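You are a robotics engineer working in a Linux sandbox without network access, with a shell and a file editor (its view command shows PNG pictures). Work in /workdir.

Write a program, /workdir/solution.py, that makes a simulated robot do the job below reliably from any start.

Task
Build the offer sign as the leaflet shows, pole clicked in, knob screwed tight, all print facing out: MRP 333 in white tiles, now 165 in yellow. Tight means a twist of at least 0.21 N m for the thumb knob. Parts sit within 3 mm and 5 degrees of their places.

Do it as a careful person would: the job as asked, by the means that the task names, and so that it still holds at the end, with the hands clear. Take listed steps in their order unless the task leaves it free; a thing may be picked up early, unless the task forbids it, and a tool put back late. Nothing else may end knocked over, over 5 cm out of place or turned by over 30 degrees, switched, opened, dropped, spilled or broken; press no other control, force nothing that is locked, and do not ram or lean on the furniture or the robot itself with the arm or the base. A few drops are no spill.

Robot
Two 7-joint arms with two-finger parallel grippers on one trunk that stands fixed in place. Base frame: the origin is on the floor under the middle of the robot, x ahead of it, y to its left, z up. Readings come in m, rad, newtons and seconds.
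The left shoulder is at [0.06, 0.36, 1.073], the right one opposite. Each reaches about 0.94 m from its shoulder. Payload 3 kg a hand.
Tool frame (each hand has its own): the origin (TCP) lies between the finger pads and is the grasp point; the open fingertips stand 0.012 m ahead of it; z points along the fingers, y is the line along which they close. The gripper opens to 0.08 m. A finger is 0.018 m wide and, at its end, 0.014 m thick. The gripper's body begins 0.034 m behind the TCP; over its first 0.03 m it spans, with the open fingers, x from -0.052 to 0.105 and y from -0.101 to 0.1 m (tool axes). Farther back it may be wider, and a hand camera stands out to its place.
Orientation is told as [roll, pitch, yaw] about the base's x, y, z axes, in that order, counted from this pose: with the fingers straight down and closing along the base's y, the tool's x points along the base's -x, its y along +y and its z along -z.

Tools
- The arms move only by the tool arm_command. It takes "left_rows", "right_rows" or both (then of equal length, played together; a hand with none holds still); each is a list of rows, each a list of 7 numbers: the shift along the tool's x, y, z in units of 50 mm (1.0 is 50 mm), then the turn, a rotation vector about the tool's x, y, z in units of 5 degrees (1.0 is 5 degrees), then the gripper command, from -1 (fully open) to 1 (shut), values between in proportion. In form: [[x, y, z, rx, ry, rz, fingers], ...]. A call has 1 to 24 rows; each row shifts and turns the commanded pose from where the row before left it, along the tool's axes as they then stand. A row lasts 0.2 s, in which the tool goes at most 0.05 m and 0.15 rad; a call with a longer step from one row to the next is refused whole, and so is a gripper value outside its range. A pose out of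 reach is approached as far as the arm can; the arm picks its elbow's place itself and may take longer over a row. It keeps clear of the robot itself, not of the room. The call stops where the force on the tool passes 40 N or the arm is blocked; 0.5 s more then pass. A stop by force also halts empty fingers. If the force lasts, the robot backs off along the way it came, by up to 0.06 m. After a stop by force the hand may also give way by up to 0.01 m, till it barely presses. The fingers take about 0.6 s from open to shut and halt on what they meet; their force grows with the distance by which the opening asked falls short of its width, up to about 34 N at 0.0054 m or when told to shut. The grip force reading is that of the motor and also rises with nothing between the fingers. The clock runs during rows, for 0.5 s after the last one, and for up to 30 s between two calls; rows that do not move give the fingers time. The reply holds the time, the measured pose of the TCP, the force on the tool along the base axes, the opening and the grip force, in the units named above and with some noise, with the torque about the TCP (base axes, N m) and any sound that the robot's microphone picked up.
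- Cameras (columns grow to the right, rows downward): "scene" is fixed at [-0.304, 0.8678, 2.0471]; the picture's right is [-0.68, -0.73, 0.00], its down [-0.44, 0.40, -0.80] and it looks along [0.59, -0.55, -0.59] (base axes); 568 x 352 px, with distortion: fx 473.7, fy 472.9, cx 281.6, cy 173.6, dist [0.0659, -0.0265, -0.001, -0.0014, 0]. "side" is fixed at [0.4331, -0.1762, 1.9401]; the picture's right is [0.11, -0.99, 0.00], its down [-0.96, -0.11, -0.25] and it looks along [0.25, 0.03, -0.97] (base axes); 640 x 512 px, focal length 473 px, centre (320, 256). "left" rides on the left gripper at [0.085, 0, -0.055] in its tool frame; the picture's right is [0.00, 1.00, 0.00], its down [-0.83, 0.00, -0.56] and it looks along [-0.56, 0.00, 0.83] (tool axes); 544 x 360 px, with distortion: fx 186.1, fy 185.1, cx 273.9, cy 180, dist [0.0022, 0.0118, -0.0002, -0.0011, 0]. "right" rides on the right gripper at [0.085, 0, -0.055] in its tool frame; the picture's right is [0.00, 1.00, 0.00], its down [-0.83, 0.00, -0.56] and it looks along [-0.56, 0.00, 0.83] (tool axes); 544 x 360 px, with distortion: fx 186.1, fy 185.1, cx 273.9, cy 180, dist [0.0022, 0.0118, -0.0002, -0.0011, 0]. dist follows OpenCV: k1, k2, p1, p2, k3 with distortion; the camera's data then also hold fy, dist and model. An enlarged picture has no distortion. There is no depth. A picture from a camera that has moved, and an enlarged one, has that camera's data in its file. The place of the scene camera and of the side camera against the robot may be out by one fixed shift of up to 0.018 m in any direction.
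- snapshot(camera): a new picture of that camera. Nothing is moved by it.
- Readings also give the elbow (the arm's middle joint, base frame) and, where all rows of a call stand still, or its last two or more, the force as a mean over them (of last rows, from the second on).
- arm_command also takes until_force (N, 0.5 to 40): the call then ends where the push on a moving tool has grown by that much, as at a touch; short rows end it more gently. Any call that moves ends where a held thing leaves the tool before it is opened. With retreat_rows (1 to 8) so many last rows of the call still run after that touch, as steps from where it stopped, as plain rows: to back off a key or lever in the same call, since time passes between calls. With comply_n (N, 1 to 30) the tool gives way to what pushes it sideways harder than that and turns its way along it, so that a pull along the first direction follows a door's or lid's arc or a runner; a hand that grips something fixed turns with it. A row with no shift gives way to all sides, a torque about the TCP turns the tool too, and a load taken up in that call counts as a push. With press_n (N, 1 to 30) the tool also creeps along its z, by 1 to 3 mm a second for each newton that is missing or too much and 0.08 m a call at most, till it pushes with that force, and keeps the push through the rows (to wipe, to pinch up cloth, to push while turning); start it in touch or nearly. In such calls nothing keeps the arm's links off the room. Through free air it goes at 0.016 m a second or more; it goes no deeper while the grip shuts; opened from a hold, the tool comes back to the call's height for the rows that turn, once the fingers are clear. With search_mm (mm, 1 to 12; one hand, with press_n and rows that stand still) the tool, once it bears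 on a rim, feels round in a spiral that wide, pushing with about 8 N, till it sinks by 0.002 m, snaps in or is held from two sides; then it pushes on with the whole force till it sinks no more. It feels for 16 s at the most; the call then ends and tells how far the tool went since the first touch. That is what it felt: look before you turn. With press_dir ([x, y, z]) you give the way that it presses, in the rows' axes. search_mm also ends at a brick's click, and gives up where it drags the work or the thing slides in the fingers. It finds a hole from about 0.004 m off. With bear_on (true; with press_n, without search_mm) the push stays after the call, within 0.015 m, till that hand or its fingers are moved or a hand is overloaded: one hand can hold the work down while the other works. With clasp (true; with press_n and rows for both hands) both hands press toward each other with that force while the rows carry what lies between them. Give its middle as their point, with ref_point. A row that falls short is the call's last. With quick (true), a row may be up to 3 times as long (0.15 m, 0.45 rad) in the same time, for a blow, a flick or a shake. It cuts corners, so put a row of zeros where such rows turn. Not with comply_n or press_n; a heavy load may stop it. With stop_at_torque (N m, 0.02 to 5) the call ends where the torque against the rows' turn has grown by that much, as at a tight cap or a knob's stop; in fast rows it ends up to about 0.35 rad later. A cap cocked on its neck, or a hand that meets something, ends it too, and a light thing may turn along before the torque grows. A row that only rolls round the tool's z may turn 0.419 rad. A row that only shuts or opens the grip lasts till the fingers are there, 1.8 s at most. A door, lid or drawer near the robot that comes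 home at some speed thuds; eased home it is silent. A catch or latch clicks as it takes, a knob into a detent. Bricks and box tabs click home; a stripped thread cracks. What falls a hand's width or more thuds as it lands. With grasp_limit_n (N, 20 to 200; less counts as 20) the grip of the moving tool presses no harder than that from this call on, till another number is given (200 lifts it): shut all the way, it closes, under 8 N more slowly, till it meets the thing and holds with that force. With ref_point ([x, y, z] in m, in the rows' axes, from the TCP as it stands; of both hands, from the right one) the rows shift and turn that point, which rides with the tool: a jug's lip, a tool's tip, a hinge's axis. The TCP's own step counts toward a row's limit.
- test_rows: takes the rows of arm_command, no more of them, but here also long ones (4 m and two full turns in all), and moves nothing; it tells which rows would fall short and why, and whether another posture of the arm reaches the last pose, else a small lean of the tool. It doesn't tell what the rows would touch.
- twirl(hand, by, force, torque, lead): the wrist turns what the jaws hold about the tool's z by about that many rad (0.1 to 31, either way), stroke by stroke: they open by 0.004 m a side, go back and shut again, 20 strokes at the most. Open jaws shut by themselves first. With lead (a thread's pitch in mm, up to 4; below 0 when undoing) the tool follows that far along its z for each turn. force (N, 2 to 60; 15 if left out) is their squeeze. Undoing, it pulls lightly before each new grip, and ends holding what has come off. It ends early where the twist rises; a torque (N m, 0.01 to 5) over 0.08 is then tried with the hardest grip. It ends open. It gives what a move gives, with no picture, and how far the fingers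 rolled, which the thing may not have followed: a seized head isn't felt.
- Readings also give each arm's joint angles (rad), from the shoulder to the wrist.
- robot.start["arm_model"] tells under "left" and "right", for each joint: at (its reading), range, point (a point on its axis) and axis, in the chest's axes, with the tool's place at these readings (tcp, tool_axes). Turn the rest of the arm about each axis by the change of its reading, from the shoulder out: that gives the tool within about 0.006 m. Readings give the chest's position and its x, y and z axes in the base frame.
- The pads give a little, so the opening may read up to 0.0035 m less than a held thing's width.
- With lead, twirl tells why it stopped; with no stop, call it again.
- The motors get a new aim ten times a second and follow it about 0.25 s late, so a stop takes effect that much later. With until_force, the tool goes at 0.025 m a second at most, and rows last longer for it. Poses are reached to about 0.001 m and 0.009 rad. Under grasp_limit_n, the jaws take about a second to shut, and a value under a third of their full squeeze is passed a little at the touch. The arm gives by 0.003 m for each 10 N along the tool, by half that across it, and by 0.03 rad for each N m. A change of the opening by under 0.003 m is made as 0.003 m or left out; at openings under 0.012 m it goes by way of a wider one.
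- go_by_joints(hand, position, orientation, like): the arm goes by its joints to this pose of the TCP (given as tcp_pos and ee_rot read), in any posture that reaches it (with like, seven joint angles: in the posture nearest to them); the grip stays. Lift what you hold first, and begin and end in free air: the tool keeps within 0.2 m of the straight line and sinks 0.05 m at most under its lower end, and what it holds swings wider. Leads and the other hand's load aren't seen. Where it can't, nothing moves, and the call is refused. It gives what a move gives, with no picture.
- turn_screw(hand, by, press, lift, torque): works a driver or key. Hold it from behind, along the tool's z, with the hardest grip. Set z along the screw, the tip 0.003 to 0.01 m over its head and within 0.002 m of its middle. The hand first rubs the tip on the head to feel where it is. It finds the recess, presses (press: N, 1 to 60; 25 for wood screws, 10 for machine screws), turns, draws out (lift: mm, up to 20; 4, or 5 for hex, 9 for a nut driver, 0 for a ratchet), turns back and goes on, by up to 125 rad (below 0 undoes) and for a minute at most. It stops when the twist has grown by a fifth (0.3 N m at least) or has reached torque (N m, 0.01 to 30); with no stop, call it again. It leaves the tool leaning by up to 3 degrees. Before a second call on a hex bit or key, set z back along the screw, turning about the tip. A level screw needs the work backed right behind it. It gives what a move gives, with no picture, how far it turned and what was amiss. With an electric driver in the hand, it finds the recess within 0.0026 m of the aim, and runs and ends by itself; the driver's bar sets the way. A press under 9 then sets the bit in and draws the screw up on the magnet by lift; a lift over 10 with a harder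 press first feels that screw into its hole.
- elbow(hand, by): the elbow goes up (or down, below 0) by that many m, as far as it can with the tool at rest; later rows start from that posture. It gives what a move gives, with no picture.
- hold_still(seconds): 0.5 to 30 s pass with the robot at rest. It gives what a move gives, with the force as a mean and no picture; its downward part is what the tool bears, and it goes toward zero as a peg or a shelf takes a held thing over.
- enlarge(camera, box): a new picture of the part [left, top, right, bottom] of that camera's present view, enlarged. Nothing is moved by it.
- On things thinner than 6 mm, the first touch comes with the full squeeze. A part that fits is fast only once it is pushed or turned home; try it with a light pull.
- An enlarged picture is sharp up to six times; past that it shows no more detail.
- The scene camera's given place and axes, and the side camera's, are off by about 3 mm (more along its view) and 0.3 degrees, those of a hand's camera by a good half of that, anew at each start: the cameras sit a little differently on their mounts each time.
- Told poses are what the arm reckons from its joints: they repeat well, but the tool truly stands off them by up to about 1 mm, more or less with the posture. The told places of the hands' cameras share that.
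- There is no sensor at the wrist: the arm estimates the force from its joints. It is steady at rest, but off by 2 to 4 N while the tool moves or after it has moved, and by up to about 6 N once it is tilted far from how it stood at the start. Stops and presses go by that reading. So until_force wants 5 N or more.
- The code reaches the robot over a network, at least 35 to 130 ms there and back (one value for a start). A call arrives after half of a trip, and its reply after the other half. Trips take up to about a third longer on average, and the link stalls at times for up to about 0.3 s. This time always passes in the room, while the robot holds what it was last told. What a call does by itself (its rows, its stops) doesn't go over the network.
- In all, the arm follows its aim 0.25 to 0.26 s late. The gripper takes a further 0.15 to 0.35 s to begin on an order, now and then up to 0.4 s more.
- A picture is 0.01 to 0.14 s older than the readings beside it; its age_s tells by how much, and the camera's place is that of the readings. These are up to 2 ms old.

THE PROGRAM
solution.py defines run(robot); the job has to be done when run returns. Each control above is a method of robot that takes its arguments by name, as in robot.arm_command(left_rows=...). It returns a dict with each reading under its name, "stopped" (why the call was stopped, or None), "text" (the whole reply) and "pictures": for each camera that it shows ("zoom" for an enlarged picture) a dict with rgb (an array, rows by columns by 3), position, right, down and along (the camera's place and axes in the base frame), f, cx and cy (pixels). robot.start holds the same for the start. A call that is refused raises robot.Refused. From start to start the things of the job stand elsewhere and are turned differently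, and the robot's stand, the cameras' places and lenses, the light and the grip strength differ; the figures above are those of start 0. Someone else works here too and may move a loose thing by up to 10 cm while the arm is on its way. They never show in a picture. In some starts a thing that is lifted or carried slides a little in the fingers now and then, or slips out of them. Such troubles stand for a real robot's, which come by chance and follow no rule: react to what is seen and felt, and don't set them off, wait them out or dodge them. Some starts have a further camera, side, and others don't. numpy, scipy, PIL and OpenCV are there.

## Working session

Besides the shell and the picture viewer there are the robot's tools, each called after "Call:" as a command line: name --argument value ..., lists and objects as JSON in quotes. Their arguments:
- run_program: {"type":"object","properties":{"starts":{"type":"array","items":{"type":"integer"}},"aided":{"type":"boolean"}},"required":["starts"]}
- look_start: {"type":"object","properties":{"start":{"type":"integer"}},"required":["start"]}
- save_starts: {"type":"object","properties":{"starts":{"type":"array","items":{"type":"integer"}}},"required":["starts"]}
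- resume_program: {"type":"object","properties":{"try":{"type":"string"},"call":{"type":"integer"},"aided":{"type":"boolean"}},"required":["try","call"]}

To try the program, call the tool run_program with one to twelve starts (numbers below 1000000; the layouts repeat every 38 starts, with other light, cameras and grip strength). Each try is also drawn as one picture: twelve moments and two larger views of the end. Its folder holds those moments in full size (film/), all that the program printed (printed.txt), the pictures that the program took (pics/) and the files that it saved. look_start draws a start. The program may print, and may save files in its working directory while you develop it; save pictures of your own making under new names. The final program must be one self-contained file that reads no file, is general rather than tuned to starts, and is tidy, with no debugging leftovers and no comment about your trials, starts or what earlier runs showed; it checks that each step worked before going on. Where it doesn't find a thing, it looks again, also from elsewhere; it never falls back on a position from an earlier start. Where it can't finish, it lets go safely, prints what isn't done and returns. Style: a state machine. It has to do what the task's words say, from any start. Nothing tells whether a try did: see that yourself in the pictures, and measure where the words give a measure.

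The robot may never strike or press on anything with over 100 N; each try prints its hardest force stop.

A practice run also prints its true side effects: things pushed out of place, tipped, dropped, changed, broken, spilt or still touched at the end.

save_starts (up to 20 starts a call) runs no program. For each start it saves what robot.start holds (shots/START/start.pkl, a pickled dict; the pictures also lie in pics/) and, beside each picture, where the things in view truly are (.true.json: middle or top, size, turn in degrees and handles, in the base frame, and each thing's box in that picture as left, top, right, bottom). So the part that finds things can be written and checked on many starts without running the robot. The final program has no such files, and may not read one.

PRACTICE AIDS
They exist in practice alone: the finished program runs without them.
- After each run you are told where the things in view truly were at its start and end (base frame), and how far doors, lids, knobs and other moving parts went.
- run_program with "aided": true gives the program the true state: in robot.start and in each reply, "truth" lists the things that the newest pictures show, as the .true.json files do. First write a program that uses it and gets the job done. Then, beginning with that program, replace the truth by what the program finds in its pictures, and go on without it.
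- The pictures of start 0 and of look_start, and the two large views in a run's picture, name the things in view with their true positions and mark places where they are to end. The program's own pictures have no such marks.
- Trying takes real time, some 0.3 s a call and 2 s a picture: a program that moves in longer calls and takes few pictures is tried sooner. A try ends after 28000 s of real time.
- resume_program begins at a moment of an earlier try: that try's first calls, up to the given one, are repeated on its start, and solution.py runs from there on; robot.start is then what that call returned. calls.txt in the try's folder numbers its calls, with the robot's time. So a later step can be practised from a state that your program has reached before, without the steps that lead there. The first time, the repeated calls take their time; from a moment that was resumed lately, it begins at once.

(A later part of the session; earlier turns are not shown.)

View /workdir/v/a.png

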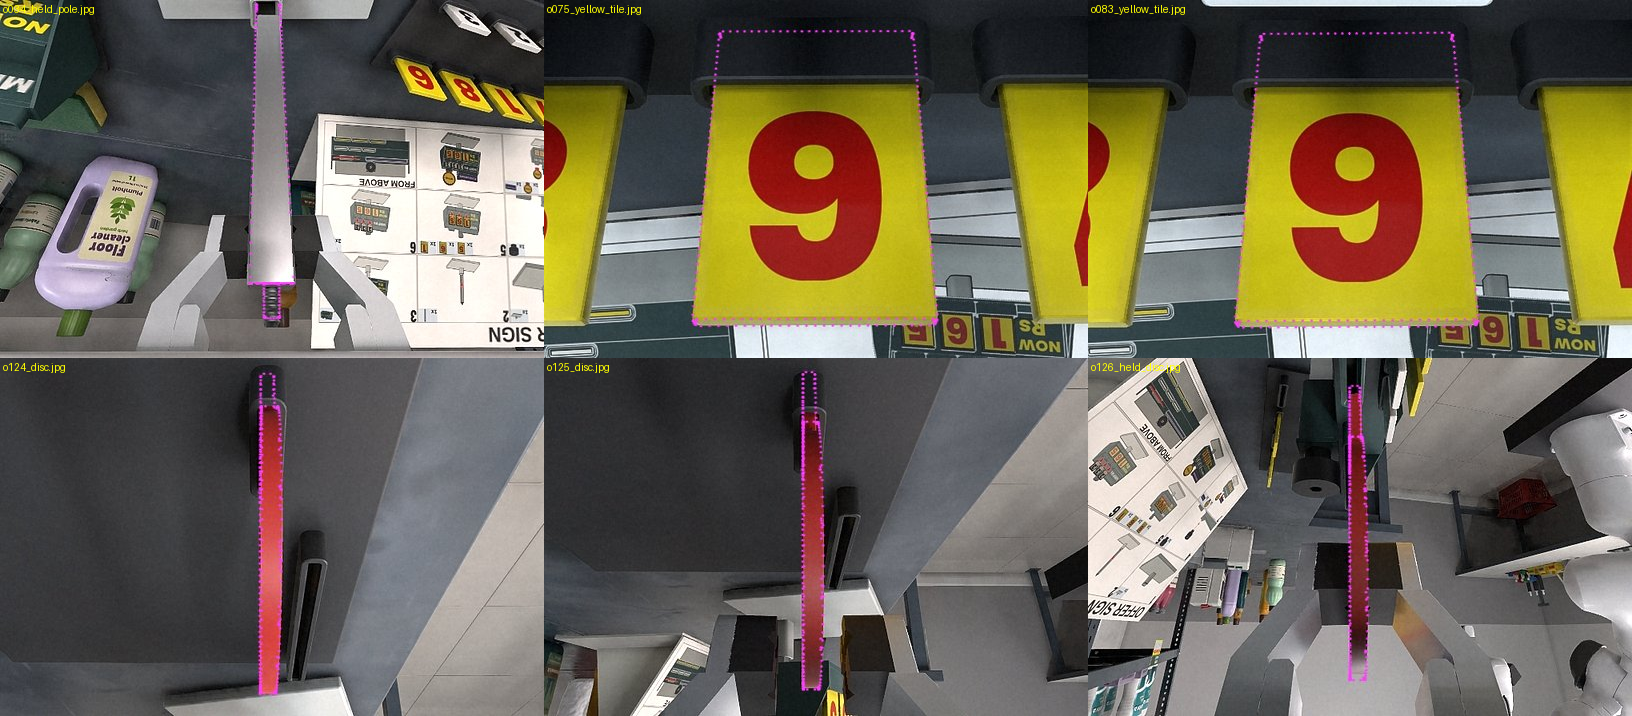

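```bash
cd /workdir && wc -l src/*.py && cat src/00_head.py src/10_geometry.py src/20_shape.py src/30_parts.py
```

```text
   12 src/00_head.py
   88 src/10_geometry.py
  162 src/20_shape.py
  210 src/30_parts.py
  300 src/40_vision.py
   43 src/45_digits.py
  244 src/50_arm.py
  198 src/60_world.py
  157 src/65_grips.py
  204 src/70_eyes.py
  402 src/90_job.py
 2020 total
"""Builds the offer sign as its leaflet shows."""

import math
from collections import Counter, namedtuple
from contextlib import contextmanager
from functools import cached_property, lru_cache, partial
from itertools import product

import cv2
import numpy as np
from scipy.spatial import ConvexHull
from scipy.spatial.transform import Rotation


# ---------------------------------------------------------------------------
# Geometry.  A pose is a 4x4 matrix.  Lengths are in m, but shapes are drawn in mm.
# ---------------------------------------------------------------------------

MM = 1e-3
DEG = math.pi / 180
EX, EY, EZ = np.eye(3)


def shift(x=0.0, y=0.0, z=0.0):
    pose = np.eye(4)
    pose[:3, 3] = x, y, z
    return pose


def turn(axis, angle=1.0):
    pose = np.eye(4)
    pose[:3, :3] = cv2.Rodrigues(np.asarray(axis, float) * angle)[0]
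    return pose


def invert(pose):
    inverse = np.eye(4)
    inverse[:3, :3] = pose[:3, :3].T
    inverse[:3, 3] = -pose[:3, :3].T @ pose[:3, 3]
    return inverse


def carry(pose, points):
    return np.asarray(points, float) @ pose[:3, :3].T + pose[:3, 3]


def unit(vectors):
    vectors = np.asarray(vectors, float)
    return vectors / np.maximum(np.linalg.norm(vectors, axis=-1, keepdims=True), 1e-12)


def rotation_between(start, end):
    """Rotation vector, in base axes, that turns one pose into the other."""
    return Rotation.from_matrix(end[:3, :3] @ start[:3, :3].T).as_rotvec()


def angle_between(start, end):
    return float(np.linalg.norm(rotation_between(start, end)))


def distance(start, end):
    return float(np.linalg.norm(start[:3, 3] - end[:3, 3]))


def nudged(pose, move=(0, 0, 0), rotation=(0, 0, 0)):
    """The pose moved along, and turned in place about, the base axes."""
    result = turn(rotation) @ pose
    result[:3, 3] = pose[:3, 3] + move
    return result


def raised(pose, height):
    return nudged(pose, (0, 0, height))


def between(start, end, share):
    return nudged(start, (end[:3, 3] - start[:3, 3]) * share, rotation_between(start, end) * share)


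def standing(position, heading):
    """Pose of an upright part.  With heading 0 its print faces the robot."""
    return shift(*position) @ turn(EZ, heading - math.pi / 2)


def heading_of(pose):
    return math.atan2(pose[0, 0], -pose[1, 0])


def tilt_of(pose):
    return math.acos(min(1.0, max(-1.0, pose[2, 2])))


def righted(pose, pivot):
    """The pose with its tilt taken out by a turn about the pivot."""
    upright = standing((0, 0, 0), heading_of(pose))
    return nudged(upright, pivot - carry(upright, carry(invert(pose), pivot)))


def wrapped(angle, period=2 * math.pi):
    return (angle + period / 2) % period - period / 2


# ---------------------------------------------------------------------------
# Shapes: edges to be matched with pictures, coloured skin, and convex solids
# that hide things from a camera and stand in the way of a hand.
# ---------------------------------------------------------------------------

class Solid:
    """A convex body given by its corners."""

    def __init__(self, corners):
        self.corners = np.asarray(corners, float)
        planes = np.unique(np.round(ConvexHull(self.corners).equations, 7), axis=0)
        self.normals, self.offsets = planes[:, :3], -planes[:, 3]

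    def depth(self, points):
        """How far each point lies outside (a lower bound); below 0 inside."""
        return (points @ self.normals.T - self.offsets).max(axis=1)

    def hides(self, eye, points, shrink=0.35 * MM):
        """Which of the points have this body between them and the eye."""
        room = self.offsets - shrink - points @ self.normals.T
        rate = (eye - points) @ self.normals.T
        rate[np.abs(rate) < 1e-12] = 1e-12
        reach = room / rate
        enter = np.where(rate < 0, reach, 0.0).max(axis=1)
        leave = np.where(rate > 0, reach, 1.0).min(axis=1)
        return enter < leave


class Shape:
    """A part's model.  x points to its right, y to its back and z up; drawn in mm."""

    def __init__(self, spacing=3.0):
        self.spacing = spacing
        self.points, self.tangents, self.radii = np.zeros((0, 3)), np.zeros((0, 3)), np.zeros(0)
        self.skin, self.solids = {}, []

    def _add_edge(self, points, tangents, radius=0.0):
        self.points = np.vstack([self.points, np.asarray(points) * MM])
        self.tangents = np.vstack([self.tangents, np.broadcast_to(tangents, np.shape(points))])
        self.radii = np.append(self.radii, np.full(len(points), radius * MM))

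    def line(self, start, end, radius=0.0):
        """A straight edge; with a radius, the two outlines of a rod about it."""
        start, end = np.array(start, float), np.array(end, float)
        count = int(np.linalg.norm(end - start) / self.spacing + 0.987)
        points = start + np.outer((np.arange(count) + 0.5) / count, end - start)
        for side in ((radius, -radius) if radius else (0.0,)):
            self._add_edge(points, unit(end - start), side)

    def ring(self, centre, radius, axis=2, count=None):
        count = count or max(10, int(2 * math.pi * radius / self.spacing + 0.987))
        angles = (np.arange(count) + 0.5) * 2 * math.pi / count
        spokes = np.insert(np.c_[np.cos(angles), np.sin(angles)], axis, 0.0, axis=1)
        self._add_edge(np.array(centre) + radius * spokes, np.cross(np.eye(3)[axis], spokes))

    def rectangle(self, centre, half_x, half_y, corner=0.0):
        """The straight sides of a level rectangle with rounded corners."""
        x, y, z = centre
        for side in (-1, 1):
            self.line((x - half_x + corner, y + side * half_y, z), (x + half_x - corner, y + side * half_y, z))
            self.line((x + side * half_x, y - half_y + corner, z), (x + side * half_x, y + half_y - corner, z))

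    def prism(self, polygon, axis, low, high, edges=True):
        ends = [np.insert(np.array(polygon, float), axis, level, axis=1) for level in (low, high)]
        self.solids.append(Solid(np.vstack(ends) * MM))
        if edges:
            for index in range(len(polygon)):
                self.line(ends[0][index], ends[1][index])
                for end in ends:
                    self.line(end[index - 1], end[index])

    def box(self, xs, ys, zs, edges=True):
        corners = [(xs[0], ys[0]), (xs[1], ys[0]), (xs[1], ys[1]), (xs[0], ys[1])]
        self.prism(corners, 2, *zs, edges=edges)

    def cylinder(self, centre, radius, low, high, axis=2):
        angles = np.arange(24) * math.pi / 12
        self.prism(np.array(centre) + radius * np.c_[np.cos(angles), np.sin(angles)], axis, low, high, edges=False)
        ends = [np.insert(np.array(centre, float), axis, level) for level in (low, high)]
        self.line(*ends, radius=radius)
        for end in ends:
            self.ring(end, radius, axis)

    def post(self, centre, half_x, half_y, corner, low, high):
        """An upright bar with rounded corners."""
        x, y = centre
        polygon = []
        for quarter, (side_x, side_y) in enumerate(((1, 1), (-1, 1), (-1, -1), (1, -1))):
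            axis = (x + side_x * (half_x - corner), y + side_y * (half_y - corner))
            self.line((*axis, low), (*axis, high), radius=corner)
            for angle in (quarter + np.array([0, 0.5, 1])) * math.pi / 2:
                polygon.append((axis[0] + corner * math.cos(angle), axis[1] + corner * math.sin(angle)))
        self.prism(polygon, 2, low, high, edges=False)
        for level in (low, high):
            self.rectangle((x, y, level), half_x, half_y, corner * 0.7)

    def paint(self, colour, xs, ys, zs, counts=(5, 1, 5)):
        """Marks a patch of the surface as having a colour."""
        grid = np.meshgrid(*[np.linspace(*span, count) for span, count in zip((xs, ys, zs), counts)])
        points = np.stack(grid, axis=-1).reshape(-1, 3) * MM
        self.skin[colour] = np.vstack([self.skin.get(colour, np.zeros((0, 3))), points])

    def add(self, other, pose):
        self.points = np.vstack([self.points, carry(pose, other.points)])
        self.tangents = np.vstack([self.tangents, other.tangents @ pose[:3, :3].T])
        self.radii = np.append(self.radii, other.radii)
        self.solids += [Solid(carry(pose, solid.corners)) for solid in other.solids]
        for colour, points in other.skin.items():
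            self.skin[colour] = np.vstack([self.skin.get(colour, np.zeros((0, 3))), carry(pose, points)])
        return self

    @cached_property
    def corners(self):
        return np.vstack([solid.corners for solid in self.solids])

    @cached_property
    def middle(self):
        return (self.corners.min(axis=0) + self.corners.max(axis=0)) / 2

    @cached_property
    def size(self):
        """Radius of a ball about the middle that holds the shape."""
        return float(np.linalg.norm(self.corners - self.middle, axis=1).max())

    @cached_property
    def hull(self):
        low, high = self.corners.min(axis=0), self.corners.max(axis=0)
        return Solid(list(product(*zip(low, high))))

    def hides(self, pose, eye, points):
        back = invert(pose)
        eye, points = carry(back, eye), carry(back, points)
        hidden = self.hull.hides(eye, points)
        if hidden.any():
            hidden[hidden] = np.any([solid.hides(eye, points[hidden]) for solid in self.solids], axis=0)
        return hidden

    def nearest(self, pose, points, most):
        """The least distance of the points from this shape, as far as it is under most."""
        points = carry(invert(pose), points)
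        points = points[self.hull.depth(points) < most]
        return min([most] + [float(solid.depth(points).min()) for solid in self.solids if len(points)])

    def outline(self, pose, eye):
        """Edge points and tangents in the base frame; those of rods depend on the eye."""
        points, tangents = carry(pose, self.points), self.tangents @ pose[:3, :3].T
        sight = eye - points
        sight -= tangents * np.sum(sight * tangents, axis=1, keepdims=True)
        sine = self.radii / np.maximum(np.linalg.norm(sight, axis=1), 0.02)
        spokes = np.cross(tangents, unit(sight)) * np.sqrt(1 - sine ** 2)[:, None] + unit(sight) * sine[:, None]
        return points + self.radii[:, None] * spokes, tangents


def clearance(bodies, obstacles, most):
    """The least distance between two lists of (shape, pose), as far as it is under most."""
    for (shape, pose), (other, place) in product(bodies, obstacles):
        if other.nearest(place, carry(pose, [shape.middle]), shape.size + most) < shape.size + most:
            most = other.nearest(place, carry(pose, shape.points), most)
            most = shape.nearest(pose, carry(place, other.points), most)
    return most


# ---------------------------------------------------------------------------
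# The parts of the sign, their holders, the work station and the hand.
# Each part has its origin in the middle of its lower end.
# ---------------------------------------------------------------------------

TABLE_TOP, HOLDER_TOP, FOOT_TOP = 0.876, 0.884, 0.888
TABLE_FRONT = -112.0
SLOT_DEPTH, THREAD_PITCH = 15.5, 1.0
YELLOW_SLOTS = [(29.1 + 47.8 * index, -68.0, 4.0) for index in (-1, 0, 1)]
WHITE_SLOTS = [(43.0 + 37.9 * index, -44.0, 64.0) for index in (-1, 0, 1)]
PLATE_SLOT, DISC_SLOT = (-43.7, -20.1, 105.5), (65.9, -20.1, 105.5)
RACK_WHITE = [(57.0 * index, -28.0, 8.0) for index in range(-2, 3)]
RACK_YELLOW = [(57.0 * index, 28.0, 8.0) for index in range(-2, 3)]
HOLDER_PLATE, HOLDER_DISC, HOLDER_POLE = (-70.0, -75.0, 8.0), (40.0, -55.0, 8.0), (118.0, 80.0, 8.0)
POLE_IN_FOOT, FRAME_ON_POLE, KNOB_ON_FRAME = (0, 0, 12.0), (0, 0, 54.5), (0, 0, 118.9)
SLEEVE_MOUTH = (0, 0, 69.3)
QUARTERS, TWELFTHS = range(0, 360, 90), range(0, 360, 30)


def at(place):
    """The pose of a place that is given in mm."""
    return shift(*np.array(place) * MM)


def add_slot(shape, place, width):
    x, y, floor = place
    half, rim = width / 2, floor + SLOT_DEPTH
    shape.box((x - half - 2.6, x + half + 2.6), (y - 5.2, y + 5.2), (floor, rim), edges=False)
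    shape.rectangle((x, y, rim), half + 3.2, 5.2, 3.0)
    shape.rectangle((x, y, rim), half + 1.9, 3.9, 2.3)


def make_foot():
    shape = Shape(4.0)
    shape.box((-94.7, 94.7), (-106.7, 22.7), (0.3, 11.7))
    shape.spacing = 1.5
    shape.post((0, 0), 13.2, 13.2, 4.0, 12, 48)
    shape.rectangle((0, 0, 48), 10.8, 10.8, 2.5)
    shape.paint("light", (-85, 85), (-98, 14), (12, 12), (7, 5, 1))
    return shape


def make_pole():
    shape = Shape(4.0)
    shape.post((0, 0), 8, 8, 1.2, 0, 170)
    shape.spacing = 1.2
    for level in (0, 170):
        shape.rectangle((0, 0, level), 7.9, 7.9, 1.5)
    shape.cylinder((0, 0), 2.9, 170, 181)
    return shape


def make_frame():
    shape = Shape()
    wall = [(-73.5, 0), (12, 0), (12, 30), (-11, 105.5), (-25.7, 105.5), (-73.5, 15)]
    for span in ((-107, -104.1), (104.1, 107)):
        shape.prism(wall, 0, *span)
    for ys, zs in (((-73.5, -46.3), (0.3, 3.5)), ((-49.7, -46.3), (3.5, 64.4)), ((-49.7, -22.4), (61, 64.4)),
                   ((-25.8, -22.4), (64.4, 105.5)), ((-25.8, -11), (102.1, 105.5))):
        shape.box((-104.1, 104.1), ys, zs, edges=False)
    for y, z in ((-73.5, 3.5), (-49.7, 3.5), (-49.7, 64.4), (-25.8, 64.4), (-25.8, 105.5), (-11, 105.5),
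                 (-11, 102.1), (-22.4, 61), (-46.3, 0.3)):
        shape.line((-104.1, y, z), (104.1, y, z))
    for places, width in ((YELLOW_SLOTS, 40), (WHITE_SLOTS, 30), ([PLATE_SLOT], 110), ([DISC_SLOT], 30)):
        for place in places:
            add_slot(shape, place, width)
    shape.spacing = 1.5
    shape.post((0, 0), 11.7, 11.7, 4.0, 69.3, 115.5)
    shape.box((-11.9, 11.9), (-11.9, 11.9), (115.5, 118.9))
    shape.ring((0, 0, 118.9), 3.9)
    for y, zs in ((-49.7, (25, 58)), (-46.3, (10, 55)), (-25.8, (84, 100)), (-22.4, (70, 98))):
        shape.paint("green", (-30, 95), (y, y), zs, (6, 1, 2))
    for x in (-107, 107):
        shape.paint("green", (x, x), (-45, -10), (15, 60), (1, 2, 2))
    return shape


def make_knob():
    shape = Shape(1.5)
    shape.cylinder((0, 0), 8, 0, 10)
    shape.cylinder((0, 0), 13.75, 10, 24)
    for level, hole in ((0, 4.3), (24, 3.5)):
        shape.ring((0, 0, level), hole, count=24)
        shape.paint("dark", (-5, 5), (-5, 5), (level, level), (2, 2, 1))
        shape.paint("black", (-1, 1), (-1, 1), (level, level), (5, 5, 1))
    for side in (-13.75, 13.75):
        shape.paint("dark", (-2, 2), (side, side), (13, 21), (2, 1, 2))
    return shape


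def make_card(width, height, colour):
    shape = Shape(1.5 if width < 50 else 2.5)
    shape.box((0.1 - width / 2, width / 2 - 0.1), (-1.9, 1.9), (0.1, height - 0.1))
    shape.spacing = 0.5
    for x, z in product((0.1 - width / 2, width / 2 - 0.1), (0.1, height - 0.1)):
        shape.line((x, -1.4, z), (x, 1.4, z))
    for y in (-1.9, 1.9):
        for x in (3.5 - width / 2, width / 2 - 3.5):
            shape.paint(colour, (x, x), (y, y), (SLOT_DEPTH + 4, height - 4), (1, 1, 4))
        shape.paint(colour, (3.5 - width / 2, width / 2 - 3.5), (y, y), (height - 2.5, height - 2.5), (4, 1, 1))
    return shape


def make_disc():
    shape = Shape(2.0)
    shape.cylinder((0, 55), 35.9, -1.9, 1.9, axis=1)
    shape.box((-14.9, 14.9), (-1.9, 1.9), (0.1, 22))
    star = [((32.8, 23.8)[index % 2] * math.sin(index * math.pi / 14), -1.9,
             55 + (32.8, 23.8)[index % 2] * math.cos(index * math.pi / 14)) for index in range(29)]
    for start, end in zip(star, star[1:]):
        shape.line(start, end)
    for z in (42, 68):
        shape.paint("yellow", (-14, 14), (-1.9, -1.9), (z, z), (5, 1, 1))
    shape.paint("red", (-20, 20), (1.9, 1.9), (35, 75), (3, 1, 3))
    return shape


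def make_holder(half_x, half_y, slots):
    shape = Shape(6.0)
    shape.box((-half_x, half_x), (-half_y, half_y), (0, 8))
    for place, width in slots:
        add_slot(shape, place, width)
    return shape


def make_station():
    """The table and all that stands round the work, about the middle of the tile rack."""
    shape = Shape()
    shape.box((-600, 1200), (TABLE_FRONT, 600), (-60, 0), edges=False)
    shape.box((-600, 1200), (278, 600), (295, 900), edges=False)
    shape.box((-600, 1200), (325, 600), (0, 295), edges=False)
    shape.box((765, 825), (268, 325), (0, 295), edges=False)
    shape.box((885, 1200), (150, 325), (0, 295), edges=False)
    shape.box((435, 545), (152, 238), (0, 33), edges=False)
    shape.box((-475, -365), (150, 325), (0, 295), edges=False)
    shape.box((-800, -560), (40, 325), (0, 295), edges=False)
    leaflet = Shape()
    leaflet.prism([(-97, 0), (97, 0), (60, 266), (30, 266)], 0, -210, 210, edges=False)
    return shape.add(leaflet, at((-57, 200, 0)) @ turn(EZ, 12 * DEG))


FOOT, POLE, FRAME, KNOB, DISC = make_foot(), make_pole(), make_frame(), make_knob(), make_disc()
WHITE_TILE, YELLOW_TILE = make_card(30, 43, "light"), make_card(40, 61, "yellow")
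PLATE = make_card(110, 45, "purple")
RACK = make_holder(145, 50, [(place, 30) for place in RACK_WHITE] + [(place, 40) for place in RACK_YELLOW])
HOLDER = make_holder(135, 100, [(HOLDER_PLATE, 110), (HOLDER_DISC, 30)])
HOLDER.box((106, 130), (68, 92), (8, 38), edges=False)
STATION = make_station()
TILES = (WHITE_TILE, YELLOW_TILE)
CARDS = (*TILES, PLATE, DISC)


@lru_cache(maxsize=None)
def ways_to_rest(shape, fallen=True):
    """The poses in which a shape may be found on a level top, with its middle over the origin."""
    all_round = range(0, 360, 15)
    if shape is KNOB:
        ways = [(0, 0), (180, 0), *product([90] * fallen, range(0, 360, 20))]
    elif shape in CARDS:
        ways = product([90, -90], all_round)
    elif shape is POLE:
        ways = product([90], all_round)
    else:
        ways = product([0], range(-30, 31, 15) if shape in (RACK, HOLDER) else all_round)
    poses = [standing((0, 0, 0), heading * DEG) @ turn(EX, tumble * DEG) for tumble, heading in ways]
    return [nudged(pose, -np.append(carry(pose, shape.middle)[:2], carry(pose, shape.corners)[:, 2].min()))
            for pose in poses]


def finger_marks(gap):
    """The edges by which the fingers show in the hand's own camera, in tool axes."""
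    shape = Shape(1.5)
    for side in (-1, 1):
        for ends in (((8.82, 9.43, 8.0), (8.82, 9.43, -4.5)), ((8.82, 14.33, 8.0), (8.82, 14.33, -4.5)),
                     ((8.82, 2, 9.3), (8.82, 13, 9.3)), ((8.82, 2, -5.82), (8.82, 8.5, -5.82)),
                     ((-8.82, 2, -5.82), (-8.82, 7, -5.82)), ((7.5, 8, -6.33), (-7.5, 8, -6.33)),
                     ((9, 8.9, -7.7), (9, 17.07, -20)), ((-9, 8.6, -7.5), (-9, 13.06, -16)),
                     ((9, 16.58, -7.7), (9, 24.94, -20))):
            shape.line(*[(x, side * (gap / MM / 2 + y), z) for x, y, z in ends])
    shape.box((-18, 18), (-102, 102), (-105, -34), edges=False)
    return shape


@lru_cache(maxsize=None)
def finger_shape(gap_mm):
    shape = Shape(4.0)
    for side in (-1, 1):
        inner = side * gap_mm / 2
        pad = [(-8.9, -6), (8.9, -6), (8.9, 9.3), (5.5, 12), (-5.5, 12), (-8.9, 9.3)]
        shape.prism(pad, 1, inner, inner + side * 14.3)
        shank = [(8, -6), (15.6, -6), (26.5, -23), (26.5, -34), (10, -34)]
        shape.prism([(inner + side * y, z) for y, z in shank], 0, -9.5, 9.5)
    shape.box((-18, 18), (-102, 102), (-105, -34), edges=False)
    return shape


def make_hand():
    """The gripper's body with its camera and wrist, in tool axes, and a little air round it."""
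    shape = Shape(9.0)
    shape.box((-22, 22), (-106, 106), (-109, -30))
    shape.box((-56, -18), (-20, 20), (-84, -39))
    shape.prism([(67, -41), (110, -41), (110, -83), (28, -104), (18, -81)], 1, -17, 17)
    shape.cylinder((0, 0), 49, -200, -101)
    shape.box((-24, 24), (-88, -40), (-152, -105))
    return shape


HAND = make_hand()
```

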